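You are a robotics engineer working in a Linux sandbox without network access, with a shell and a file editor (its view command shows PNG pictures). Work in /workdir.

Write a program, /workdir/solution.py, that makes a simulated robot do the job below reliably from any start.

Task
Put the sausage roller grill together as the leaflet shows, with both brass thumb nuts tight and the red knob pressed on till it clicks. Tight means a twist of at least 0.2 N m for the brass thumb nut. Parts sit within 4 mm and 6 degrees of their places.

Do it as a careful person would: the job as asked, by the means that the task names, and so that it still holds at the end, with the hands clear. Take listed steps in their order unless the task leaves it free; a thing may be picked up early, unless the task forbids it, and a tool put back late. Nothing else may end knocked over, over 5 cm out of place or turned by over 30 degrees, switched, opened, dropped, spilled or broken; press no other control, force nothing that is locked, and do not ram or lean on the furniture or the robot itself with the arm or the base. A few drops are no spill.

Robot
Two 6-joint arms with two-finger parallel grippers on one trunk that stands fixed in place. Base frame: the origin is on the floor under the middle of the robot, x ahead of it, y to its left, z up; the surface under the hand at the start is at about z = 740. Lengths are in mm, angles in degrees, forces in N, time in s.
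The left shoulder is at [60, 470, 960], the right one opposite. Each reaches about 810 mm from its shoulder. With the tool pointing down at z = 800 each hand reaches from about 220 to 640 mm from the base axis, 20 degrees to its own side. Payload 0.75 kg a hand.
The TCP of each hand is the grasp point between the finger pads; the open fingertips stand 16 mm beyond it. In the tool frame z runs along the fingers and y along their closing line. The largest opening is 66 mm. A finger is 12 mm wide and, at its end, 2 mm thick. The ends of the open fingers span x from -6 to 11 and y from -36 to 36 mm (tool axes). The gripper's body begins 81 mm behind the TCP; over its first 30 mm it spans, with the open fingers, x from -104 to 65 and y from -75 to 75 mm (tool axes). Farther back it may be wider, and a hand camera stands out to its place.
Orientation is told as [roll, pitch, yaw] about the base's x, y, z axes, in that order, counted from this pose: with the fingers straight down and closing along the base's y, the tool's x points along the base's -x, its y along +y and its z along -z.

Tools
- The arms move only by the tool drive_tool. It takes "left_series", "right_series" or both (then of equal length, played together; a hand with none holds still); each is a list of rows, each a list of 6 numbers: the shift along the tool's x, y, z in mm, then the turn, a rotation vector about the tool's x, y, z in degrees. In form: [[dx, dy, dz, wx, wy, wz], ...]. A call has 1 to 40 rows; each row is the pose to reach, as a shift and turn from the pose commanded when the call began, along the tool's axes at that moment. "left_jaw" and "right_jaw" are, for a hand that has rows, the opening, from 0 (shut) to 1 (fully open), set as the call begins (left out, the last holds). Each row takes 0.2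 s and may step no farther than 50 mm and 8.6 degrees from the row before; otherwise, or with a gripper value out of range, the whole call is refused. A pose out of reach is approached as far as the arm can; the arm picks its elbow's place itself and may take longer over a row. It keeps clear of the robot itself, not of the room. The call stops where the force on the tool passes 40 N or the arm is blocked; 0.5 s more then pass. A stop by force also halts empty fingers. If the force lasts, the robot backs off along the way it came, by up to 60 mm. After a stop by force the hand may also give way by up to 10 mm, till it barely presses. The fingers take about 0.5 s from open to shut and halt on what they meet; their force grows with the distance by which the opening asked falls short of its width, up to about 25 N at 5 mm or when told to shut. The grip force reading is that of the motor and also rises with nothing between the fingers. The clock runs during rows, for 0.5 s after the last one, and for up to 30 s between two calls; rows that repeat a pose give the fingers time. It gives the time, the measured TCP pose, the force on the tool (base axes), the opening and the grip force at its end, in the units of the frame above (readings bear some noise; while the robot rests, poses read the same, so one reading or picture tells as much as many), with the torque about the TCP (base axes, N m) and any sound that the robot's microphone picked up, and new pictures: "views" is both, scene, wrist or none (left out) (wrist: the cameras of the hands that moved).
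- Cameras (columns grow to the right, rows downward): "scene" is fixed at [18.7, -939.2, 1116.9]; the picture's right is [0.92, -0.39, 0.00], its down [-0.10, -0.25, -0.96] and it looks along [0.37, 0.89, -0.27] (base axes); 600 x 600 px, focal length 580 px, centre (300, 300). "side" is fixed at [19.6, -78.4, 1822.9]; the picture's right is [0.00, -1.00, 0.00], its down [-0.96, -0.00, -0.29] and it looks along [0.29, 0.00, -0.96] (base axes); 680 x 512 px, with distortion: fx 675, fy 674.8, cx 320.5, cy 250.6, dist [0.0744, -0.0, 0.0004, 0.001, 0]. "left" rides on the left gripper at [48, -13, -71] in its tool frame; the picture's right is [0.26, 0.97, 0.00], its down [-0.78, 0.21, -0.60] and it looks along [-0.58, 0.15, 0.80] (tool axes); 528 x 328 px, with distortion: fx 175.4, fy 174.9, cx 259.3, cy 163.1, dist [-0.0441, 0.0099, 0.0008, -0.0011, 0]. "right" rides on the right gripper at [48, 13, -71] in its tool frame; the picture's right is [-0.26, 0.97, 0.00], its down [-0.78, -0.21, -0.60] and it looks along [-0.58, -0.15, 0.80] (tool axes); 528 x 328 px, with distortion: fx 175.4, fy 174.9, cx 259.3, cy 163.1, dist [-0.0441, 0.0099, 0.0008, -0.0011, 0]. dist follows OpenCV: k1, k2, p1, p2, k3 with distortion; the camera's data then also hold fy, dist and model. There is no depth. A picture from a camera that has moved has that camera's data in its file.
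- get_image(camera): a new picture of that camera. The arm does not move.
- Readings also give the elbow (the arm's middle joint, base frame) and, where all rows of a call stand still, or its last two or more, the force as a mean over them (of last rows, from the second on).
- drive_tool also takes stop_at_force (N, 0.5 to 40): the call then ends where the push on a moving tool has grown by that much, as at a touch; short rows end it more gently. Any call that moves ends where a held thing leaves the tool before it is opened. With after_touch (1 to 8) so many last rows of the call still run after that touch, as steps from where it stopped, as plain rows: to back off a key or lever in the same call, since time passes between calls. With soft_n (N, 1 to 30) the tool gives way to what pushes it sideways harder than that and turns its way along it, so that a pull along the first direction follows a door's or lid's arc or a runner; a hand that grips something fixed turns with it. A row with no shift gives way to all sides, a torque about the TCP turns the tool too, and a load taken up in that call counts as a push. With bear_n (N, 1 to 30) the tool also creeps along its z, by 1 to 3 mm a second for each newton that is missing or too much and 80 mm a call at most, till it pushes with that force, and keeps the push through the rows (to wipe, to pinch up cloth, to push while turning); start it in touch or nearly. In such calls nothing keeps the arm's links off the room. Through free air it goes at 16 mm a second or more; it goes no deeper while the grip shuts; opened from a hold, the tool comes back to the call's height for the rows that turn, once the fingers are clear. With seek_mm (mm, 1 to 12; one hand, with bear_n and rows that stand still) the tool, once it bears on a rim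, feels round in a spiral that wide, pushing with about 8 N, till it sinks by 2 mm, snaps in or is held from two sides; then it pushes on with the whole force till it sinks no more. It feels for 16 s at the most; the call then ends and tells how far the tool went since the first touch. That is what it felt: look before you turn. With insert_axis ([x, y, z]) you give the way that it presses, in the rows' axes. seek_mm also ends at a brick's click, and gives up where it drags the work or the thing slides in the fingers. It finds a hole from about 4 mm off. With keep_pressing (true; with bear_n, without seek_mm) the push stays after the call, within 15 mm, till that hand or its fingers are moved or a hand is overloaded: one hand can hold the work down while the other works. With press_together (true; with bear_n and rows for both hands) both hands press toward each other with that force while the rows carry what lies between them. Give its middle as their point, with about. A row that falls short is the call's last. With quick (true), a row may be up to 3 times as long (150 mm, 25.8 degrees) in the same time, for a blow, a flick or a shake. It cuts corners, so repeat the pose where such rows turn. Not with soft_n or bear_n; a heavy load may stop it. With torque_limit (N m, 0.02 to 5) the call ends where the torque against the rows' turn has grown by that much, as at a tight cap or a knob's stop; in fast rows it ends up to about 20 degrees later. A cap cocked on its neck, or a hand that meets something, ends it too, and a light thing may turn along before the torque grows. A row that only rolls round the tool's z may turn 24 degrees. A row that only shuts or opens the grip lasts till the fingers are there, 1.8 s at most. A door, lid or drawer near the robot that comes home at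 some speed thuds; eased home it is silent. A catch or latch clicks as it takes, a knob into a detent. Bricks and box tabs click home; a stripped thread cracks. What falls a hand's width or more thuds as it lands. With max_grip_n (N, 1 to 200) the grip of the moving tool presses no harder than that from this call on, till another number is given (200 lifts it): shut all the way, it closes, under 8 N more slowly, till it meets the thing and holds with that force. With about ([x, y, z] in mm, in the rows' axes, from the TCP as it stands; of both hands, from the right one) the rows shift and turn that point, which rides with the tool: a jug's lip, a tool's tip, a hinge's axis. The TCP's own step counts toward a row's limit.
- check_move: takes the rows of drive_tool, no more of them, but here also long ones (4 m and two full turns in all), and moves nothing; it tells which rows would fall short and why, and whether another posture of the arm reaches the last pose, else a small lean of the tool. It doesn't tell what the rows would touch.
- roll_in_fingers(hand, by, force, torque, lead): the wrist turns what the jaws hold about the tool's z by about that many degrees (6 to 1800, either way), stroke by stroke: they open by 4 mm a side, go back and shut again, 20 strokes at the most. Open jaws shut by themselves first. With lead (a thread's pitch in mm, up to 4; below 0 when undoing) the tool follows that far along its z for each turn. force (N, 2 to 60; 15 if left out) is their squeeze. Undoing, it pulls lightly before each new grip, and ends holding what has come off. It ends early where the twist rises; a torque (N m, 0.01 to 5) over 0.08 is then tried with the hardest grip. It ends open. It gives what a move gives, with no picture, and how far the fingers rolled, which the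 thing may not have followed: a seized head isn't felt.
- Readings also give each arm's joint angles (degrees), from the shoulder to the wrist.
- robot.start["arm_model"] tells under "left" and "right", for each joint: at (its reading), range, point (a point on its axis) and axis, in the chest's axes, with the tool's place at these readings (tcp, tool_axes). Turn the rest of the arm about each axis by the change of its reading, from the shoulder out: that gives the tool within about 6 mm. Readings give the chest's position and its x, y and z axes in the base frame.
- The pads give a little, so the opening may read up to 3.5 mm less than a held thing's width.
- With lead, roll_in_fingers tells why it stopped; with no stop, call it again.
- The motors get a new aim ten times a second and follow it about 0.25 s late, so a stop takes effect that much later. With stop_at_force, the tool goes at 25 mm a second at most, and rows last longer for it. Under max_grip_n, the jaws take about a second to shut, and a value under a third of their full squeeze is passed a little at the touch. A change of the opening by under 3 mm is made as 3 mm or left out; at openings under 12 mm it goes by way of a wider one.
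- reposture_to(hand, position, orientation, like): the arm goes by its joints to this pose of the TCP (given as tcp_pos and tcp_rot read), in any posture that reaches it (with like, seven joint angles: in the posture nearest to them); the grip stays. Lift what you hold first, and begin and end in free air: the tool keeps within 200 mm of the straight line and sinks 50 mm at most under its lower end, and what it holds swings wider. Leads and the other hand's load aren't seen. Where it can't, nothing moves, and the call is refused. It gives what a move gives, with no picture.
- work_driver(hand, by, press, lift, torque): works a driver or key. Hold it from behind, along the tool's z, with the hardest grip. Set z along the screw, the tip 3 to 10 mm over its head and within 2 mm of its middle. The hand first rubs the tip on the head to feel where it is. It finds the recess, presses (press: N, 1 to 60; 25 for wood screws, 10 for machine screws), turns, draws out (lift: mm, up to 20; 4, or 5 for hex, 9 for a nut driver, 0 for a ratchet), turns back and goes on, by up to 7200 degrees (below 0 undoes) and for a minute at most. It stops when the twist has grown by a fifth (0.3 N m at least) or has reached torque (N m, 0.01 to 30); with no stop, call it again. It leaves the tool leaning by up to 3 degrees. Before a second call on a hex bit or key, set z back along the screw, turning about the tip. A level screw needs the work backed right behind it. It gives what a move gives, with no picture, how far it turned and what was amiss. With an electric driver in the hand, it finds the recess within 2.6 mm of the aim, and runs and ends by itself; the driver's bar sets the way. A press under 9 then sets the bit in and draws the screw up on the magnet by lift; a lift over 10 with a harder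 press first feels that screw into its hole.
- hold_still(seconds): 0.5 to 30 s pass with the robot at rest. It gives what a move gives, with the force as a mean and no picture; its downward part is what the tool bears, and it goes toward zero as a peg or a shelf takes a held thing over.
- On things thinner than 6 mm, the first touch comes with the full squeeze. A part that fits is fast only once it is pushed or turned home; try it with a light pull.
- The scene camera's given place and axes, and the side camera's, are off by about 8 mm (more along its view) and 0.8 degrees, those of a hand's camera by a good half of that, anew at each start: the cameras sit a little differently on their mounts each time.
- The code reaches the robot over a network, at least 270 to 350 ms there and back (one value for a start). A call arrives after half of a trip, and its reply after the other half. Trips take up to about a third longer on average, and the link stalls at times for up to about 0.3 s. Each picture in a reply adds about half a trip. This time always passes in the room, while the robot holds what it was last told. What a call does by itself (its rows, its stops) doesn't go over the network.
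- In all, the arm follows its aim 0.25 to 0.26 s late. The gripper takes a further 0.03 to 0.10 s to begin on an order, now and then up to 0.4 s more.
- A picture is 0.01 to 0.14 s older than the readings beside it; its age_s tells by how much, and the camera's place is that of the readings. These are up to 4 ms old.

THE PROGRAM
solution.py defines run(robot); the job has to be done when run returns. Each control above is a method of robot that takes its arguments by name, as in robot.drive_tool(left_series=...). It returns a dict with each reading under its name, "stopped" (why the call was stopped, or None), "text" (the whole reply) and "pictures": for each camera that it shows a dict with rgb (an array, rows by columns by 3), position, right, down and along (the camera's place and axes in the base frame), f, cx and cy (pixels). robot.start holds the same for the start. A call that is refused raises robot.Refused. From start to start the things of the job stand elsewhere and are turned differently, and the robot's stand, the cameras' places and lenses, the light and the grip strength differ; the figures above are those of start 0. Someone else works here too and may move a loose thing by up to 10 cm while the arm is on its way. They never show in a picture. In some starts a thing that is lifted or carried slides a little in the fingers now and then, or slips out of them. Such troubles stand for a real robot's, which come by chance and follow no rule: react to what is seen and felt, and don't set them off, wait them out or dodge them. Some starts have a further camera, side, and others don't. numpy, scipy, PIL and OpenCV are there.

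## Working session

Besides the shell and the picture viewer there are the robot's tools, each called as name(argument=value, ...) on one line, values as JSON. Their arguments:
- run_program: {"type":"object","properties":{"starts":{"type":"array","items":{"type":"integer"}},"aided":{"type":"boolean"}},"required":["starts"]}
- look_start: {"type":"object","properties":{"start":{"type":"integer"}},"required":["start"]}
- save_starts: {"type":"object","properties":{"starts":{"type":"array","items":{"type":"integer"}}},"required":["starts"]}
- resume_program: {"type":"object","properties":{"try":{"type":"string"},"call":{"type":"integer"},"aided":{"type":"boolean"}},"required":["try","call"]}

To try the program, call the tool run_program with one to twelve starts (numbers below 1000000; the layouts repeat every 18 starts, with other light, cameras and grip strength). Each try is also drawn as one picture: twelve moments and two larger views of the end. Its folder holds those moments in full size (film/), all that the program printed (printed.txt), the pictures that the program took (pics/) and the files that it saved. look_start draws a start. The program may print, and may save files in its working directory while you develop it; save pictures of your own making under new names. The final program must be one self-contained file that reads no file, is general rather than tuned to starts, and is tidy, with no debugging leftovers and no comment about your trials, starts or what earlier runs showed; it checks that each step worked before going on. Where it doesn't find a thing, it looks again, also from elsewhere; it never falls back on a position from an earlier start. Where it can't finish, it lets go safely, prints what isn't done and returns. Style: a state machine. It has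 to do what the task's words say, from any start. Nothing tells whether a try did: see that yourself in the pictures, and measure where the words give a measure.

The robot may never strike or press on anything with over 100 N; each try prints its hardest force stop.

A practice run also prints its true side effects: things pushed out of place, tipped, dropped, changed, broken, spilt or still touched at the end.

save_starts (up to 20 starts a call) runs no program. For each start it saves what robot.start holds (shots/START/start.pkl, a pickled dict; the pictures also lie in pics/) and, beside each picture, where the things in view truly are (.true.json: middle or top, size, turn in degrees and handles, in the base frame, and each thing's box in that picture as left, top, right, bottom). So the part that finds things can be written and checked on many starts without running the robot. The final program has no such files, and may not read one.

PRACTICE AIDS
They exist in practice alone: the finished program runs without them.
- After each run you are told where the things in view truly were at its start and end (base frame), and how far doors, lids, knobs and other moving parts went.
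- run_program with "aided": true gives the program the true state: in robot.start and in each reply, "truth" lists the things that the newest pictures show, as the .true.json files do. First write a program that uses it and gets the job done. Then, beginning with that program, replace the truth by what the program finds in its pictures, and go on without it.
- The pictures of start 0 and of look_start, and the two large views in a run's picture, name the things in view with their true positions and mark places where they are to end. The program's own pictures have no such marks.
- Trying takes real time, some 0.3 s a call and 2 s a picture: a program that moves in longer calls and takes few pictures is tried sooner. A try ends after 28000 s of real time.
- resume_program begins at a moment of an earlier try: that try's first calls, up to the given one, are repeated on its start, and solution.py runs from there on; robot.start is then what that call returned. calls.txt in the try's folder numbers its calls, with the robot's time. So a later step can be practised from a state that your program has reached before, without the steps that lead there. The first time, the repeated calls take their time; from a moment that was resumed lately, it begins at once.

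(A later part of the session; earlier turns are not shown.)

```bash
cd /workdir; wc -l src/*.py dev/*.py
```

```text
   106 src/a_geometry.py
   129 src/b_shapes.py
   197 src/c_picture.py
   161 src/d_parts.py
   206 src/e_arm.py
   307 src/f_world.py
   130 src/g_cell.py
   185 src/h_plan.py
    91 src/i_handling.py
   190 src/j_fitting.py
   163 src/k_machine.py
    24 dev/ba0.py
    41 dev/base0.py
    44 dev/cal1.py
    56 dev/cal2.py
    11 dev/calls.py
    31 dev/em.py
    67 dev/env.py
    56 dev/fing.py
    22 dev/fr.py
    24 dev/kin.py
    85 dev/parts.py
     8 dev/pics.py
     9 dev/plot.py
    31 dev/rp.py
    24 dev/t1.py
    18 dev/t10.py
    24 dev/t11.py
    15 dev/t12.py
    15 dev/t13.py
    16 dev/t14.py
     7 dev/t2.py
    33 dev/t3.py
    24 dev/t4.py
    27 dev/t5.py
    27 dev/t6.py
    38 dev/t7.py
    10 dev/t8.py
    17 dev/t9.py
  2669 total
```

```bash
cd /workdir; cat src/a_geometry.py src/b_shapes.py src/c_picture.py
```

```text
"""Puts the sausage roller grill together: pan, five rollers, two keeper bars, two thumb nuts, knob.

The hand cameras match edge models of the parts to every picture. One filter keeps the poses of the
parts and the errors of the arms, so all moves are planned in true coordinates. Units: mm and degrees.
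"""
import collections
import functools
import itertools
import operator
import re

import cv2
import numpy as np
from scipy.spatial import ConvexHull
from scipy.spatial.transform import Rotation

# ---------------------------------------------------------------- geometry

X, Y, Z = np.eye(3)
DOWN = np.diag([-1.0, 1.0, -1.0])
RAD = np.pi / 180


def unit(v):
    v = np.asarray(v, float)
    return v / np.maximum(np.linalg.norm(v, axis=-1, keepdims=True), 1e-12)


def norm(v):
    return float(np.linalg.norm(v))


def turn(vector):
    """The rotation matrix of a rotation vector."""
    return cv2.Rodrigues(np.asarray(vector, float) * RAD)[0]


def turn_vector(rotation):
    return Rotation.from_matrix(rotation[:3, :3]).as_rotvec(degrees=True)


def frame(position=(0, 0, 0), rotation=None):
    pose = np.eye(4)
    pose[:3, 3] = position
    if rotation is not None:
        pose[:3, :3] = rotation
    return pose


def flat(x, y, z, yaw=0.0):
    return frame((x, y, z), turn(yaw * Z))


def inverse(pose):
    return frame(-pose[:3, :3].T @ pose[:3, 3], pose[:3, :3].T)


def apply(pose, points):
    return np.asarray(points, float) @ pose[:3, :3].T + pose[:3, 3]


def shifted(pose, shift):
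    return frame(pose[:3, 3] + shift, pose[:3, :3])


def nudged(pose, twist):
    """The pose after a shift and a turn about its own origin, both along the outer axes."""
    return frame(pose[:3, 3] + twist[:3], turn(twist[3:]) @ pose[:3, :3])


def difference(pose, start):
    """The twist with which nudged() takes start to pose."""
    return np.r_[pose[:3, 3] - start[:3, 3], turn_vector(pose[:3, :3] @ start[:3, :3].T)]


def yaw_of(pose):
    return float(np.degrees(np.arctan2(pose[1, 0], pose[0, 0])))


def heading(angle):
    return np.array([np.cos(angle * RAD), np.sin(angle * RAD), 0.0])


def wrap(angle):
    return (angle + 180) % 360 - 180


def angle_between(a, b):
    return float(np.degrees(np.arccos(np.clip(unit(a) @ unit(b), -1, 1))))


def swing(a, b):
    """The least rotation that takes direction a to direction b."""
    axis = np.cross(a, b)
    return turn((unit(axis) if norm(axis) > 1e-9 else across(a)[0]) * angle_between(a, b))


def across(axis):
    """Two unit vectors at right angles to the axis and to each other."""
    first = unit(np.cross(X if abs(unit(axis)[0]) < 0.9 else Y, axis))
    return first, np.cross(unit(axis), first)


def pointing(yaw, tilt=0.0, azimuth=0.0):
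    """A tool that points down with some yaw, and then leans so that its tip swings toward an azimuth."""
    return turn(tilt * heading(azimuth - 90)) @ turn(yaw * Z) @ DOWN


# ---------------------------------------------------------------- shapes

NOTHING, STEEL, BLUE, BLACK, BRASS, RED, WOOD, INK = range(8)
COLOURS = np.array([[140, 140, 140], [150, 150, 150], [70, 112, 160], [42, 42, 44], [170, 130, 35],
                    [170, 45, 55], [115, 82, 48], [14, 14, 14]], float)
BORDER, DARK_LINE = 0, 1
FAR = 30.0


class Shape:
    """Convex solids, and the edges, rods and printed marks that a camera can see on them."""

    def __init__(self):
        self.solids, self.curves, self.rods, self.skin = [], [], [], []

    def solid(self, corners, material):
        corners = np.asarray(corners, float)
        hull = ConvexHull(corners)
        planes = np.unique(hull.equations.round(7), axis=0)
        for a, b in {tuple(sorted(pair)) for face in hull.simplices for pair in itertools.combinations(face, 2)}:
            self.skin.append(np.linspace(corners[a], corners[b], min(int(norm(corners[b] - corners[a]) / 5), 40) + 2))
        middle = (corners.min(0) + corners.max(0)) / 2
        self.skin.append(corners.mean(0)[None])
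        self.solids.append((planes, material, middle, np.linalg.norm(corners - middle, axis=1).max()))

    def line(self, a, b, kind=BORDER, inside=NOTHING, step=1.5):
        a, b = np.asarray(a, float), np.asarray(b, float)
        count = max(1, int(norm(b - a) / step + 0.37))
        share = (np.arange(count)[:, None] + 0.5) / count
        self.curves.append((a + share * (b - a), np.tile((b - a) / count, (count, 1)), kind, inside))

    def loop(self, corners, inside=NOTHING):
        for a, b in zip(corners, np.roll(corners, -1, axis=0)):
            self.line(a, b, inside=inside)

    def ring(self, centre, axis, radius, inside=NOTHING, count=32):
        u, v = across(axis)
        angle = np.arange(count)[:, None] * 2 * np.pi / count
        along = (v * np.cos(angle) - u * np.sin(angle)) * radius * 2 * np.pi / count
        self.curves.append((centre + radius * (u * np.cos(angle) + v * np.sin(angle)), along, BORDER, inside))

    def prism(self, base, shift, material, edges=True):
        base = np.asarray(base, float)
        self.solid(np.r_[base, base + shift], material)
        if edges:
            self.loop(base)
            self.loop(base + shift)
            for corner in base:
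                self.line(corner, corner + shift)

    def box(self, xs, ys, zs, material, edges=True):
        base = [(xs[0], ys[0], zs[0]), (xs[1], ys[0], zs[0]), (xs[1], ys[1], zs[0]), (xs[0], ys[1], zs[0])]
        self.prism(base, (zs[1] - zs[0]) * Z, material, edges)

    def rod(self, a, b, radius, material, rings=(True, True)):
        a, b = np.asarray(a, float), np.asarray(b, float)
        u, v = across(b - a)
        angle = np.arange(16)[:, None] * np.pi / 8
        self.prism(a + radius * (u * np.cos(angle) + v * np.sin(angle)), b - a, material, edges=False)
        self.rods.append((a, b, radius))
        for end in itertools.compress((a, b), rings):
            self.ring(end, b - a, radius, count=48 if radius > 10 else 16)

    def finish(self):
        self.points = np.concatenate([c[0] for c in self.curves])
        self.steps = np.concatenate([c[1] for c in self.curves])
        self.kinds = np.concatenate([np.full(len(c[0]), c[2]) for c in self.curves])
        self.insides = np.concatenate([np.full(len(c[0]), c[3]) for c in self.curves])
        skin = np.concatenate(self.skin)
        self.skin = skin[np.unique((skin / 2).round(), axis=0, return_index=True)[1]]
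        self.low, self.high = skin.min(0), skin.max(0)
        return self

    def gap(self, points):
        """How near the nearest of the points comes, up to FAR; below zero where one lies inside."""
        points = points[((points > self.low - FAR) & (points < self.high + FAR)).all(1)]
        if not len(points):
            return FAR
        return min(FAR, *((points @ planes[:, :3].T + planes[:, 3]).max(1).min() for planes, *_ in self.solids))

    def gap_to_box(self, point):
        return norm(point - np.clip(point, self.low, self.high))

    def outline(self, eye):
        """Points on all edges as seen from the eye, their steps, kinds and the colour to their left."""
        points, steps = [self.points], [self.steps]
        for a, b, radius in self.rods:
            axis = unit(b - a)
            toward = eye - a - axis * ((eye - a) @ axis)
            near = min(radius / max(norm(toward), 1e-6), 1.0)
            count = max(1, int(norm(b - a) / 1.5 + 0.37))
            share = (np.arange(count)[:, None] + 0.5) / count
            for side in (-1, 1):
                out = near * unit(toward) + side * np.sqrt(1 - near ** 2) * np.cross(axis, unit(toward))
                points.append(a + share * (b - a) + radius * out)
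                steps.append(np.tile((b - a) / count, (count, 1)))
        points, steps = np.concatenate(points), np.concatenate(steps)
        more = np.zeros(len(points) - len(self.points), int)
        return points, steps, np.r_[self.kinds, more], np.r_[self.insides, more]

    def cast(self, eye, rays):
        """How many ray lengths each ray goes until it meets the shape, and the material there."""
        depth, material = np.full(len(rays), np.inf), np.zeros(len(rays), int)
        lengths = (rays ** 2).sum(1)
        for planes, stuff, middle, radius in self.solids:
            offset = middle - eye
            close = np.flatnonzero(offset @ offset - (rays @ offset) ** 2 / lengths < radius ** 2)
            if not len(close):
                continue
            slope = rays[close] @ planes[:, :3].T
            slope[slope == 0] = 1e-12
            reach = -(planes[:, :3] @ eye + planes[:, 3]) / slope
            enter = np.where(slope < 0, reach, -np.inf).max(1)
            leave = np.where(slope > 0, reach, np.inf).min(1)
            hit = (enter < leave) & (enter > 0) & (enter < depth[close])
            depth[close[hit]], material[close[hit]] = enter[hit], stuff
        return depth, material


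def gap_between(these, those):
    """The least gap, up to FAR, between two lists of (shape, pose) pairs."""
    least = FAR
    for (first, first_pose), (second, second_pose) in itertools.product(these, those):
        relative = inverse(second_pose) @ first_pose
        if second.gap_to_box(apply(relative, (first.low + first.high) / 2)) < norm(first.high - first.low) / 2 + least:
            least = min(least, second.gap(apply(relative, first.skin)), first.gap(apply(inverse(relative), second.skin)))
    return least


# ---------------------------------------------------------------- pictures and edge matching

OPPONENT = np.array([[1 / 3, 1 / 3, 1 / 3], [-1, 0, 1], [-0.5, 1, -0.5]])
OPPONENT_SPREAD = np.array([0.55, 0.16, 0.12])
PEAKS = 4


class Picture:
    """One picture, its lens and the camera pose that came with it."""

    def __init__(self, data):
        self.rgb = np.asarray(data["rgb"], np.float32)[..., :3]
        self.height, self.width = self.rgb.shape[:2]
        self.focal = np.array([data["f"], data.get("fy", data["f"])], float)
        self.centre = np.array([data["cx"], data["cy"]], float) - 0.5
        self.dist = np.array(data.get("dist", np.zeros(5)), float)
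        left, _, right = np.linalg.svd(np.c_[data["right"], data["down"], data["along"]])
        self.given = frame(data["position"], left @ right)
        level = self.rgb.mean(2)
        grey = (np.ptp(self.rgb, axis=2) < 0.25 * level) & (level > 50) & (self.rgb.max(2) < 245)
        if grey.sum() > 2000:
            cast = np.median(self.rgb[grey] / level[grey, None], axis=0)
            self.rgb = self.rgb / cast.astype(np.float32)
        smooth = cv2.GaussianBlur(self.rgb @ OPPONENT.T.astype(np.float32), (0, 0), 0.7)
        self.level = cv2.GaussianBlur(smooth[..., 0], (0, 0), 2.5) + 15
        self.opponent = smooth
        self.slope = [cv2.Sobel(smooth, cv2.CV_32F, dx, 1 - dx, ksize=3, scale=1 / 8) / self.level[..., None]
                      for dx in (1, 0)]

    def project(self, points):
        """The pixels of points given in the camera's frame."""
        x, y = (points[..., :2] / np.maximum(points[..., 2:], 1e-3)).T
        k1, k2, p1, p2, k3 = self.dist
        r2 = np.minimum(x * x + y * y, 9.0)
        gain = 1 + r2 * (k1 + r2 * (k2 + r2 * k3))
        bent = np.array([x * gain + 2 * p1 * x * y + p2 * (r2 + 2 * x * x),
                         y * gain + 2 * p2 * x * y + p1 * (r2 + 2 * y * y)]).T
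        return bent * self.focal + self.centre

    def rays(self, pixels):
        """The directions of pixels in the camera's frame."""
        pixels = np.atleast_2d(pixels).astype(float)
        rays = np.c_[(pixels - self.centre) / self.focal, np.ones(len(pixels))]
        for _ in range(8):
            rays[:, :2] += (pixels - self.project(rays)) / self.focal
        return rays

    def shows(self, pixels, border=3):
        return ((pixels > border) & (pixels < [self.width - 1 - border, self.height - 1 - border])).all(-1)

    def looks_like(self, material):
        """Which pixels could show a material."""
        level = self.opponent[..., 0]
        tint = self.opponent[..., 1:] / (level[..., None] + 15) / [0.25, 0.1]
        coloured = np.array([BLUE, BRASS, RED, WOOD])
        strength = tint @ unit(COLOURS[coloured] @ OPPONENT[1:].T / [0.25, 0.1]).T
        if material in coloured:
            return (coloured[strength.argmax(-1)] == material) & (strength.max(-1) > (0.9 if material == BLUE else 1.3))
        board = level[strength[..., 0] > 2]
        board = np.median(board) if len(board) > 500 else 0.8 * np.median(level)
        if material == BLACK:
            return (level < 0.95 * board) & (strength.max(-1) < 1.6)
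        return (level > 0.75 * board) & (strength.max(-1) < 1.1)

    def beyond_board(self):
        """One for the pixels that do not lie well inside the outline of the board's blue."""
        blue = cv2.morphologyEx(self.looks_like(BLUE).astype(np.uint8), cv2.MORPH_OPEN, np.ones((3, 3)))
        _, labels, stats, _ = cv2.connectedComponentsWithStats(blue)
        areas, inside = np.r_[0, stats[1:, cv2.CC_STAT_AREA]], np.zeros(blue.shape, np.float32)
        for label in np.flatnonzero(areas > max(150, areas.max() / 8)):
            cv2.fillConvexPoly(inside, cv2.convexHull(cv2.findNonZero((labels == label).astype(np.uint8))), 1)
        return 1 - cv2.erode(inside, np.ones((9, 9)))

    @staticmethod
    def read(image, pixels):
        return cv2.remap(image, pixels.astype(np.float32), None, cv2.INTER_LINEAR, borderMode=cv2.BORDER_REPLICATE)


def cast_all(things, eye, rays):
    """Depth, material and index of the first of the (shape, pose) pairs that each ray meets."""
    depth, material, owner = np.full(len(rays), np.inf), np.zeros(len(rays), int), np.full(len(rays), -1)
    for index, (shape, pose) in enumerate(things):
        local = inverse(pose)
        near, stuff = shape.cast(apply(local, eye), rays @ local[:3, :3].T)
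        nearer = near < depth
        depth[nearer], material[nearer], owner[nearer] = near[nearer], stuff[nearer], index
    return depth, material, owner


class Edges:
    """The model edges that a camera should see, each with the picture's edges that lie near it."""

    def __init__(self, picture, camera, things, wanted, spacing=4.0):
        eye, view = camera[:3, 3], inverse(camera)
        rows = []
        for index in wanted:
            shape, pose = things[index]
            points, steps, kinds, insides = shape.outline(apply(inverse(pose), eye))
            points, steps = apply(pose, points), steps @ pose[:3, :3].T
            local = apply(view, points)
            pixels = picture.project(local)
            along = picture.project(local + 0.01 * steps @ view[:3, :3].T) * 100 - pixels * 100
            length = np.linalg.norm(along, axis=1)
            keep = (local[:, 2] > 8) & picture.shows(pixels) & (length > 0.05)
            keep &= (np.diff(np.cumsum(np.minimum(length, spacing) * keep) // spacing, prepend=0) > 0) | (kinds > 0)
            rows.append((points[keep], pixels[keep], unit(along[keep]), kinds[keep], insides[keep],
                         np.full(keep.sum(), index), np.flatnonzero(keep)))
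        points, pixels, along, kinds, insides, owner, number = (np.concatenate(c) for c in zip(*rows))
        normals = np.c_[-along[:, 1], along[:, 0]]
        count = len(points)
        beside = picture.rays(np.r_[pixels + 1.2 * normals, pixels - 1.2 * normals]) @ camera[:3, :3].T
        depth, material, _ = cast_all(things, eye, np.r_[points - eye, beside])
        distance = np.linalg.norm(points - eye, axis=1)
        keep = (1 - depth[:count]) * distance < 0.6
        ahead, behind = material[count:2 * count], np.where(insides > 0, insides, material[2 * count:])
        self.points, self.pixels, self.normals = points[keep], pixels[keep], normals[keep]
        self.owner, self.number = owner[keep], number[keep]
        local = apply(view, self.points)
        moved = picture.project(local[:, None] + 0.01 * view[:3, :3].T[None]) if len(local) else np.zeros((0, 3, 2))
        self.gain = ((moved - self.pixels[:, None]) * self.normals[:, None]).sum(2) * 100
        self.kinds, self.ahead, self.behind = kinds[keep], ahead[keep], behind[keep]

    def search(self, picture, reach):
        """Looks across each model edge for changes of the colours that should meet there."""
        kinds, ahead, behind = self.kinds, self.ahead, self.behind
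        ticks = np.arange(-reach - 1, reach + 1.1, 0.5)
        spots = self.pixels[:, None] + ticks[None, :, None] * self.normals[:, None]
        slope_x, slope_y = (picture.read(slope, spots) for slope in picture.slope)
        nx, ny = self.normals[:, 0, None, None], self.normals[:, 1, None, None]
        over, along = slope_x * nx + slope_y * ny, slope_y * nx - slope_x * ny
        first, second = COLOURS[ahead] @ OPPONENT.T, COLOURS[behind] @ OPPONENT.T
        change = (first - second) / ((first[:, :1] + second[:, :1]) / 2 + 15)
        change[(np.minimum(ahead, behind) == NOTHING) & (np.maximum(ahead, behind) != BLACK), 0] = 0
        contrast = np.linalg.norm(change / OPPONENT_SPREAD, axis=1)
        self.telling = contrast > 1.1
        blend = change / OPPONENT_SPREAD ** 2 / np.maximum(contrast, 1e-6)[:, None] ** 2
        signed = (np.einsum("ntc,nc->nt", over, blend) - 0.6 * np.abs(np.einsum("ntc,nc->nt", along, blend))) / 0.12
        plain = (np.hypot(over[..., 0], 0.5 * over[..., 1]) - 0.6 * np.hypot(along[..., 0], 0.5 * along[..., 1])) / 0.05
        response = np.where(self.telling[:, None], signed, plain)
        dark = kinds == DARK_LINE
        if dark.any():
            grey = picture.read(picture.opponent[..., 0], spots[dark])
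            sides = np.minimum(np.roll(grey, 6, axis=1), np.roll(grey, -6, axis=1))
            depth = cv2.GaussianBlur(grey, (7, 1), 2.0, sigmaY=0)
            valley = (depth <= np.roll(depth, 1, axis=1)) & (depth < np.roll(depth, -1, axis=1))
            response[dark] = np.where(valley, (sides - grey) / (sides + 15) / 0.15, 0)
        left, middle, right = response[:, :-2], response[:, 1:-1], response[:, 2:]
        height = np.where((middle >= left) & (middle > right) & (middle > 0.12), middle, 0)
        height *= picture.shows(spots[:, 1:-1], 1)
        border = (np.minimum(ahead, behind) == NOTHING) & (np.maximum(ahead, behind) == BLUE)
        if reach > 6 and border.any():
            height[border] *= picture.read(picture.beyond_board, spots[border, 1:-1])
        exact = ticks[1:-1] + 0.25 * (right - left) / np.maximum(2 * middle - left - right, 1e-6)
        if dark.any():
            left, middle, right = depth[:, :-2], depth[:, 1:-1], depth[:, 2:]
            exact[dark] = ticks[1:-1] + 0.25 * (left - right) / np.maximum(left + right - 2 * middle, 1e-6)
        rank = np.argsort(-np.tanh(height) + np.abs(ticks[1:-1]) * 0.3 / reach * (height > 0), axis=1)[:, :PEAKS]
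        self.strengths = np.tanh(np.take_along_axis(height, rank, 1)) ** 2
        self.offsets = np.take_along_axis(exact, rank, 1) * (self.strengths > 0)
        self.telling |= dark

    def jacobian(self, pivot):
        """Pixels across each edge for a twist of its point about the pivot."""
        return np.c_[self.gain, np.cross(self.points - pivot, self.gain) * RAD]

    def weigh(self, shifts, blur):
        """For edges shifted by so many pixels: the weight of each match, its offset and its score."""
        fit = self.strengths * np.exp(-0.5 * ((self.offsets - shifts[..., None]) / blur) ** 2)
        total = fit.sum(-1)
        return total / (total + 0.15), (fit * self.offsets).sum(-1) / (total + 1e-9), np.log1p(total / 0.3)

    def solve(self, jacobian, mean, covariance, blurs, starts=1, noise=2.5, rows=None):
        """The parameters that lay the model's edges best on the picture's, and the information gained."""
        worth = np.where(self.telling, 1.0, 0.6) / noise ** 2 * (1 if rows is None else rows)
        prior = np.linalg.inv(covariance)
        spread = np.random.default_rng(0).standard_normal((starts, len(mean))) @ np.linalg.cholesky(covariance).T
        guesses = (mean + spread) * (np.arange(starts) > 0)[:, None]
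        for step, blur in enumerate(blurs):
            weight, offset, score = self.weigh(guesses @ jacobian.T, blur)
            if step >= len(blurs) // 3 and len(guesses) > 6:
                best = np.argsort(-self.merit(score, worth, guesses - mean, prior))[:max(6, len(guesses) // 2)]
                guesses, weight, offset = guesses[best], weight[best], offset[best]
            weight = weight * worth / max(1.0, blur / 1.5)
            gained = np.einsum("hn,ni->hin", weight, jacobian) @ jacobian
            pull = (weight * offset) @ jacobian + prior @ mean
            guesses = np.linalg.solve(gained + prior, pull[..., None])[..., 0]
        weight, _, score = self.weigh(guesses @ jacobian.T, blurs[-1])
        best = int(np.argmax(self.merit(score, worth, guesses - mean, prior)))
        self.weight = weight[best]
        return guesses[best], gained[best]

    @staticmethod
    def merit(score, worth, away, prior):
        return score @ worth - 0.5 * ((away @ prior) * away).sum(1)
```

```bash
cd /workdir; cat src/d_parts.py src/e_arm.py
```

```text
# ---------------------------------------------------------------- the parts

TABLE_TOP, BOARD_TOP = 740.0, 752.0
BOARD_HALF = np.array([160.0, 440.0])
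BODY_HALF = np.array([100.0, 123.5])
WALLS = (-52.5, 117.5)
BAY_MIDDLE, BAY_FLOOR, LIP_TOP, SLOT_BOTTOM, WALL_TOP = 32.5, 46.0, 69.0, 80.0, 108.0
SLOTS = 33.0 * np.arange(-2, 3)
STUD_X, STUD_TOP, PIN_TOP = 90.0, 131.5, 122.0
SPINDLE, BOX_TOP = np.array([-45.3, -95.0, 73.5]), 60.0
ROLLER_RADIUS, PIN_RADIUS, CRADLE_HEIGHT = 12.5, 3.5, 21.5
BAR_HEIGHT, NUT_HEIGHT, NUT_BOSS, NUT_RADIUS, KNOB_HEIGHT, KNOB_RADIUS = 10.5, 16.0, 7.0, 13.0, 21.5, 17.5
FINGERTIP, PAD_MIDDLE = 16.0, 3.0


def rectangle(half, z=0.0):
    return np.array([(-half[0], -half[1], z), (half[0], -half[1], z), (half[0], half[1], z), (-half[0], half[1], z)])


def board_shape():
    shape = Shape()
    shape.prism(rectangle(BOARD_HALF), (TABLE_TOP - BOARD_TOP) * Z, BLUE, edges=False)
    for z in (0, TABLE_TOP - BOARD_TOP):
        shape.loop(rectangle(BOARD_HALF, z))
    return shape.finish()


def body_shape():
    """x runs from the label to the back, y from the control box to the far wall."""
    shape, (deep, wide), feet = Shape(), BODY_HALF, 3.0
    box_side, bay = WALLS[0] - 6, (WALLS[0] + 6, WALLS[1] - 6)
    shape.box((-deep, deep), (box_side, wide), (feet, BAY_FLOOR), STEEL, edges=False)
    shape.box((-deep, deep), (-wide, box_side), (feet, BOX_TOP), STEEL, edges=False)
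    shape.box((deep - 6, deep), bay, (BAY_FLOOR, LIP_TOP), STEEL)
    shape.loop(rectangle(BODY_HALF, feet))
    shape.loop(rectangle((deep, (wide + box_side) / 2), BOX_TOP) + (box_side - wide) / 2 * Y)
    shape.loop(rectangle((deep, (bay[1] - bay[0]) / 2), BAY_FLOOR) + BAY_MIDDLE * Y)
    for x in (-deep, deep):
        for y, low, high in ((-wide, feet, BOX_TOP), (box_side, BOX_TOP, WALL_TOP), (bay[0], BAY_FLOOR, WALL_TOP),
                             (bay[1], BAY_FLOOR, WALL_TOP), (wide, feet, WALL_TOP)):
            shape.line((x, y, low), (x, y, high))
    notch = [(-7.5, WALL_TOP), (-4.6, WALL_TOP - 3.3), (-4.6, SLOT_BOTTOM)]
    notch += [(-x, z) for x, z in reversed(notch)]
    comb = [(-deep, WALL_TOP)] + [(slot + x, z) for slot in SLOTS for x, z in notch] + [(deep, WALL_TOP)]
    for wall in WALLS:
        shape.box((-deep, deep), (wall - 6, wall + 6), (BAY_FLOOR, SLOT_BOTTOM), STEEL, edges=False)
        for tooth in np.split(np.array([(-deep, SLOT_BOTTOM), *comb, (deep, SLOT_BOTTOM)]), range(5, 34, 6)):
            shape.prism([(x, wall - 6, z) for x, z in tooth], 12 * Y, STEEL, edges=False)
        for ((xa, za), (xb, zb)), y in itertools.product(itertools.pairwise(comb), (wall - 6, wall + 6)):
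            shape.line((xa, y, za), (xb, y, zb))
        for x, z in comb:
            shape.line((x, wall - 6, z), (x, wall + 6, z))
        for x, top in ((-STUD_X, STUD_TOP), (STUD_X, PIN_TOP)):
            shape.rod((x, wall, WALL_TOP), (x, wall, top), 2.8, STEEL, (False, True))
    dial = np.r_[SPINDLE[:2], BOX_TOP]
    shape.rod(dial, SPINDLE, 2.8, STEEL, (False, True))
    shape.ring(np.array([41, -95.5, BOX_TOP + 1]), Z, 4.3, RED, 16)
    for angle in np.linspace(-117.6, 117.6, 11):
        dot = dial + 24.3 * heading(angle)
        for way in (heading(angle), heading(angle + 90)):
            shape.line(dot - 5 * way, dot + 5 * way, DARK_LINE, step=10)
    for x in np.linspace(-60, 60, 13):
        shape.line((x, -wide, 14), (x, -wide, 39.7), DARK_LINE, step=8)
    shape.loop(np.array([(-deep, 98, 9), (-deep, -34, 9), (-deep, -34, 27.3), (-deep, 98, 27.3)]), RED)
    return shape.finish()


def pan_shape():
    """The origin lies under the middle of the tray, and the handle points along -x."""
    shape, deep, wide, high = Shape(), 94.2, 77.5, 15.2
    shape.box((-deep, deep), (-wide, wide), (0, 2), STEEL, edges=False)
    for side in (-1, 1):
        shape.box(sorted((side * deep, side * (deep - 2.5))), (-wide, wide), (0, high), STEEL, edges=False)
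        shape.box((-deep, deep), sorted((side * wide, side * (wide - 2.5))), (0, high), STEEL, edges=False)
    for z in (0, high):
        corners = rectangle((deep, wide), z)
        for a, b in zip(corners, np.roll(corners, -1, axis=0)):
            shape.line(a + 5 * unit(b - a), b - 5 * unit(b - a))
    shape.box((-117.8, -deep), (-21.3, 21.3), (2, 18.4), BLACK)
    return shape.finish()


def roller_shape():
    shape = Shape()
    shape.rod(-74 * Y, 74 * Y, ROLLER_RADIUS, STEEL)
    for end in (-Y, Y):
        shape.rod(74 * end, 78 * end, 10.5, STEEL, (False, True))
        shape.rod(78 * end, 94 * end, PIN_RADIUS, STEEL, (False, True))
    return shape.finish()


def bar_shape():
    shape = Shape()
    shape.prism(rectangle((100, 7.7)), BAR_HEIGHT * Z, BLACK)
    for x in (-STUD_X, STUD_X):
        shape.ring(np.array([x, 0, BAR_HEIGHT]), Z, 3.7, INK, 20)
    return shape.finish()


def nut_shape():
    shape = Shape()
    shape.rod(NUT_BOSS * Z, NUT_HEIGHT * Z, NUT_RADIUS, BRASS)
    shape.rod(0 * Z, NUT_BOSS * Z, 7, BRASS, (True, False))
    shape.ring(NUT_HEIGHT * Z, Z, 2.6, INK, 16)
    return shape.finish()


def knob_shape():
    shape = Shape()
    shape.rod(0 * Z, KNOB_HEIGHT * Z, KNOB_RADIUS, RED)
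    return shape.finish()


def cradle_shape():
    shape = Shape()
    for rail in ((80.4, 90.5), (-90.5, -80.4)):
        shape.box((-135, 135), rail, (0, 17.2), WOOD)
        for x, side in itertools.product(1 + 58 * np.arange(-2, 3), (-1, 1)):
            shape.box(sorted((x + 3.5 * side, x + 13 * side)), rail, (17.2, 24.1), WOOD)
    for x in (-87.2, 87.2):
        shape.box((x - 8, x + 8), (-80.4, 80.4), (0, 4.6), WOOD)
    return shape.finish()


def finger_shape(side):
    """One finger in tool axes, with its pad at y = 0."""
    shape, mirror = Shape(), np.array([1, side, 1])
    far_tip, near_tip, back_tip = mirror * [(-1, 0, FINGERTIP), (8.6, 0, FINGERTIP), (8.6, 2, FINGERTIP)]
    far_root, back_root = mirror * [(-26.1, 6.8, -55), (16.9, 20.2, -25)]
    rest = mirror * [(-1, 2, FINGERTIP), (17, 4, -25), (-26.1, 20.2, -55), (20, 6.8, -45), (20, 28, -45)]
    shape.solid([far_tip, near_tip, back_tip, far_root, back_root, *rest], BLACK)
    profile = ((20, -38), (27, -45), (31, -52), (31, -62), (-28, -58), (-28, -80), (22, -80))
    shape.solid(mirror * [(x, y, z) for x, z in profile for y in (6, 28)], BLACK)
    for a, b in ((far_tip, near_tip), (far_tip, far_root), (back_tip, back_root)):
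        shape.line(a, b, step=0.8)
    return shape.finish()


def hand_shape():
    """The gripper's body and the housings on either side of it, in tool axes."""
    shape = Shape()
    shape.box((-30, 30), (-75, 75), (-115, -81), BLACK)
    shape.box((-104, 30), (-30, 30), (-200, -81), BLACK)
    shape.box((30, 65), (-35, 35), (-115, -75), BLACK)
    return shape.finish()


def room_shape():
    """The table, and the room behind the board where the leaflet leans, in the board's frame."""
    shape, table = Shape(), TABLE_TOP - BOARD_TOP
    shape.box((-600, 600), (-900, 900), (table - 100, table), NOTHING)
    shape.prism([(180, -330, table), (420, -330, table), (420, -330, 260), (290, -330, 260)], 660 * Y, NOTHING)
    return shape.finish()


SHAPES = {"board": board_shape(), "body": body_shape(), "pan": pan_shape(), "roller": roller_shape(),
          "bar": bar_shape(), "nut": nut_shape(), "knob": knob_shape(), "cradle": cradle_shape()}
SEATS = [frame((1 + 58 * k, 0, CRADLE_HEIGHT)) for k in range(-2, 3)]
FINGERS, HAND, ROOM = (finger_shape(-1), finger_shape(1)), hand_shape(), room_shape()


# ---------------------------------------------------------------- the arms

JOINT_AXES = np.array([Z, Y, Y, X, Y, X])
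TOOL_AXES = np.c_[-Z, Y, X]
UPPER_ARM, FOREARM, HAND_LENGTH, OPEN = 305.8, 300.0, 199.7, 66.0
LINKS = np.array([0 * X, UPPER_ARM * Z, FOREARM * X, 0 * X, HAND_LENGTH * X, 0 * X])
JOINT_RANGE = np.array([(-120, 120), (-85, 79), (-76, 74), (-150, 150), (8, 123), (-171, 171)], float)
LONGEST_SPAN = 602.0


class Trouble(Exception):
    """A step did not work out."""


class Dropped(Trouble):
    """A part has slipped out of the fingers."""


def forward(base, joints):
    """The tool's pose, and its twist for each degree of each joint."""
    pose, origins, axes = base, [], []
    for axis, link, angle in zip(JOINT_AXES, LINKS, joints):
        origins.append(pose[:3, 3])
        axes.append(pose[:3, :3] @ axis)
        rotation = turn(axis * angle)
        pose = pose @ frame(rotation @ link, rotation)
    return pose @ frame(rotation=TOOL_AXES), np.c_[np.cross(axes, pose[:3, 3] - origins) * RAD, axes].T


def backward(base, pose):
    """The joint angles, elbow up, that bring the tool to a pose or as near as the arm is long."""
    local = inverse(base) @ pose
    wrist = apply(local, -HAND_LENGTH * Z)
    span = min(norm(wrist), LONGEST_SPAN)
    at_shoulder = np.arccos(np.clip((span ** 2 + UPPER_ARM ** 2 - FOREARM ** 2) / (2 * span * UPPER_ARM), -1, 1))
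    at_elbow = np.arccos(np.clip((UPPER_ARM ** 2 + FOREARM ** 2 - span ** 2) / (2 * UPPER_ARM * FOREARM), -1, 1))
    slew = np.arctan2(wrist[1], wrist[0]) / RAD
    lift = (np.arctan2(norm(wrist[:2]), wrist[2]) - at_shoulder) / RAD
    elbow = 90 - at_elbow / RAD
    rest = (turn(slew * Z) @ turn((lift + elbow) * Y)).T @ local[:3, :3] @ TOOL_AXES.T
    hand = np.arctan2(rest[1, 0], -rest[2, 0]), np.arccos(np.clip(rest[0, 0], -1, 1)), np.arctan2(rest[0, 1], rest[0, 2])
    return np.r_[slew, lift, elbow, np.degrees(hand)]


def lag(joints, lean):
    """How far each joint's aim lies from the joint: its sag, and its friction, which opposes the way it leans."""
    upper, fore = joints[1] * RAD, (joints[1] + joints[2]) * RAD
    load = np.array([0, 0.6 * np.sin(upper) + 0.55 * np.cos(fore), np.cos(fore), 0, 0, 0])
    friction = np.array([0.16, 0.3, 0.15, 0.1, 0.1, 0.22]) + np.array([0, 0.5, 0.2, 0, 0, 0]) * np.abs(load)
    return lean * friction - np.array([0, 1.15, 0.55, 0, 0, 0]) * load


class Arm:
    """One arm: its readings, what is known of their errors, and moves to true poses."""

    def __init__(self, robot, name, sounds):
        self.robot, self.name, self.sounds = robot, name, sounds
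        self.side = 1 if name == "left" else -1
        self.shoulder = frame(np.add(robot.start["chest position"], robot.start["arm_model"][name]["point"][1]))
        self.base, self.offsets, self.slack = self.shoulder, np.zeros(6), np.zeros(6)
        self.take(robot.start)
        self.lean, self.goal, self.aim = np.zeros(6), self.joints, self.joints
        self.partner, self.gripped = None, 0.0
        self.picture, self.seen_from = None, self.reading
        self.mount = inverse(self.reading) @ Picture(robot.start["pictures"][name]).given

    def take(self, reply):
        """Takes in the readings of a reply."""
        rotation = Rotation.from_euler("xyz", reply[self.name + "_tcp_rot"], degrees=True).as_matrix() @ DOWN
        self.reading = frame(reply[self.name + "_tcp_pos"], rotation)
        self.joints = backward(self.shoulder, self.reading)
        self.opening = reply[self.name + "_gripper_width"]
        self.force, self.torque = np.array(reply[self.name + "_contact_force"]), np.array(reply[self.name + "_ft_torque"])
        self.reply = reply

    def listen(self, reply):
        self.sounds += re.findall(r"heard: (.*)", reply["text"])
        if 'heard' in reply["text"]: log('HEARD', self.sounds[-1:])

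    def take_picture(self):
        reply = self.robot.get_image(camera=self.name)
        self.listen(reply)
        self.picture = Picture(reply["pictures"][self.name])

    @property
    def pose(self):
        return self.placed(self.joints)

    @property
    def camera(self):
        return self.pose @ self.mount

    def outfit(self, pose=None, opening=None):
        """The shapes and poses of the fingers and the gripper's body."""
        pose, opening = self.pose if pose is None else pose, self.opening if opening is None else opening
        return [(finger, pose @ frame(side * opening / 2 * Y)) for finger, side in zip(FINGERS, (-1, 1))] + [(HAND, pose)]

    def solve(self, pose):
        return backward(self.base, nudged(pose, -self.slack)) - self.offsets

    def margin(self, pose):
        """By how many degrees the joints keep within their ranges at a pose."""
        joints = self.solve(pose)
        return float(np.minimum(joints - JOINT_RANGE[:, 0], JOINT_RANGE[:, 1] - joints).min())

    def placed(self, joints):
        """The true pose of the tool at some joint readings."""
        return nudged(forward(self.base, joints + self.offsets)[0], self.slack)

    def route(self, start, pose, straight=True, speed=1.0):
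        """Joint angles, one set for each row, on the way from some joint angles to a pose."""
        here, shares = self.placed(start), np.linspace(0, 1, 25)
        if straight:
            twist = difference(pose, here)
            way = np.array([start] + [self.solve(nudged(here, twist * share)) for share in shares[1:]])
        else:
            way = start + shares[:, None] * (self.solve(pose) - start)
        way = np.clip(way, *JOINT_RANGE.T)
        steps = [difference(b, a) for a, b in itertools.pairwise(self.placed(joints) for joints in way)]
        rows = np.cumsum([1e-9] + [max(norm(s[:3]) / 34, norm(s[3:]) / 6.5) / speed + 1e-9 for s in steps])
        ticks = np.linspace(0, rows[-1], int(rows[-1]) + 2)[1:]
        return list(np.array([np.interp(ticks, rows, column) for column in way.T]).T)

    def begin(self):
        """Takes the joints as they are for the start of a move."""
        self.goal, self.aim = self.joints, self.joints + lag(self.joints, self.lean)
        return self.goal

    def aims(self, way):
        """The aims that lead the joints along a way in spite of sag and friction."""
        aims = []
        for goal in way:
            moves = np.abs(goal - self.goal) > 0.03
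            self.lean, self.goal = np.where(moves, np.sign(goal - self.goal), self.lean), np.where(moves, goal, self.goal)
            aims.append(self.goal + lag(self.goal, self.lean))
        return aims

    def rows(self, aims):
        """The rows of one call that lead through the first aims, and the aims that are left."""
        start = last = forward(self.shoulder, self.aim)[0]
        rows, aims = [], list(aims)
        while aims and len(rows) < 36:
            self.aim = aims.pop(0)
            goal = forward(self.shoulder, self.aim)[0]
            twist = difference(goal, last)
            count = int(max(norm(twist[:3]) / 49, norm(twist[3:]) / 8.4)) + 1
            for share in np.arange(1, count + 1) / count:
                step = inverse(start) @ nudged(last, twist * share)
                rows.append(np.r_[step[:3, 3], turn_vector(step)].tolist())
            last = goal
        return rows, aims

    def follow(self, way, jaw=None, **options):
        """Leads the joints along a way. Gives False where a limit that was asked for ended it."""
        limited = bool(options)
        if jaw is not None:
            options[self.name + "_jaw"] = float(np.clip(jaw / OPEN, 0, 1))
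        aims = self.aims(way)
        while aims:
            rows, aims = self.rows(aims)
            reply = self.robot.drive_tool(**{self.name + "_series": rows}, **options)
            for arm in (self, self.partner):
                arm.take(reply)
            self.listen(reply)
            if reply["stopped"]:
                log('stopped:', reply["stopped"])
                self.begin()
                if "left the tool" in reply["stopped"]:
                    raise Dropped(reply["stopped"])
                if not limited:
                    raise Trouble(reply["stopped"])
                return False
        return True

    def move(self, *poses, speed=1.0, **options):
        """Goes through true poses on straight lines."""
        way = [self.begin()]
        for pose in poses:
            way += self.route(way[-1], pose, speed=speed)
        return self.follow(way[1:], **options)

    def wiggle(self, pose, rows=24):
        """Goes slowly to a pose while the wrist circles a little, so that what the hand holds finds its way in."""
        start, share, phase = self.begin(), np.arange(1, rows + 1) / rows, np.arange(rows) * 65 * RAD
        way = start + share[:, None] * (self.solve(pose) - start)
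        way[:-1, 3:5] += (np.c_[np.cos(phase), np.sin(phase)] * (0.2 + 0.5 * share[:, None]))[:-1]
        self.follow(way)

    def grip(self, opening, rows=3, **options):
        return self.follow([self.begin()] * rows, jaw=opening, **options)

    def settle(self, pose, within=(0.6, 0.6, 1.2), points=((0, 0, 0),), axes=np.eye(3), tries=6):
        """Corrects what a move has left, till some points that ride with the tool are within so much of their places."""
        for _ in range(tries):
            here = self.pose
            misses = apply(pose, points) - apply(here, points)
            spread = np.linalg.norm((misses - misses.mean(0)) @ axes / within, axis=1).max()
            askew = spread > 0.5 or norm(difference(pose, here)[3:]) > 0.6
            if np.linalg.norm(misses @ axes / within, axis=1).max() < 1 and not askew:
                return
            rates = forward(self.base, self.joints + self.offsets)[1]
            rates = rates[:3] + np.cross(rates[3:].T * RAD, here[:3, :3] @ np.mean(points, axis=0)).T
            step = self.solve(pose) - self.joints if askew else np.r_[np.linalg.solve(rates[:, :3], misses.mean(0)), 0, 0, 0]
            self.follow(self.begin() + step * np.array([[0.5], [1]]))
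```

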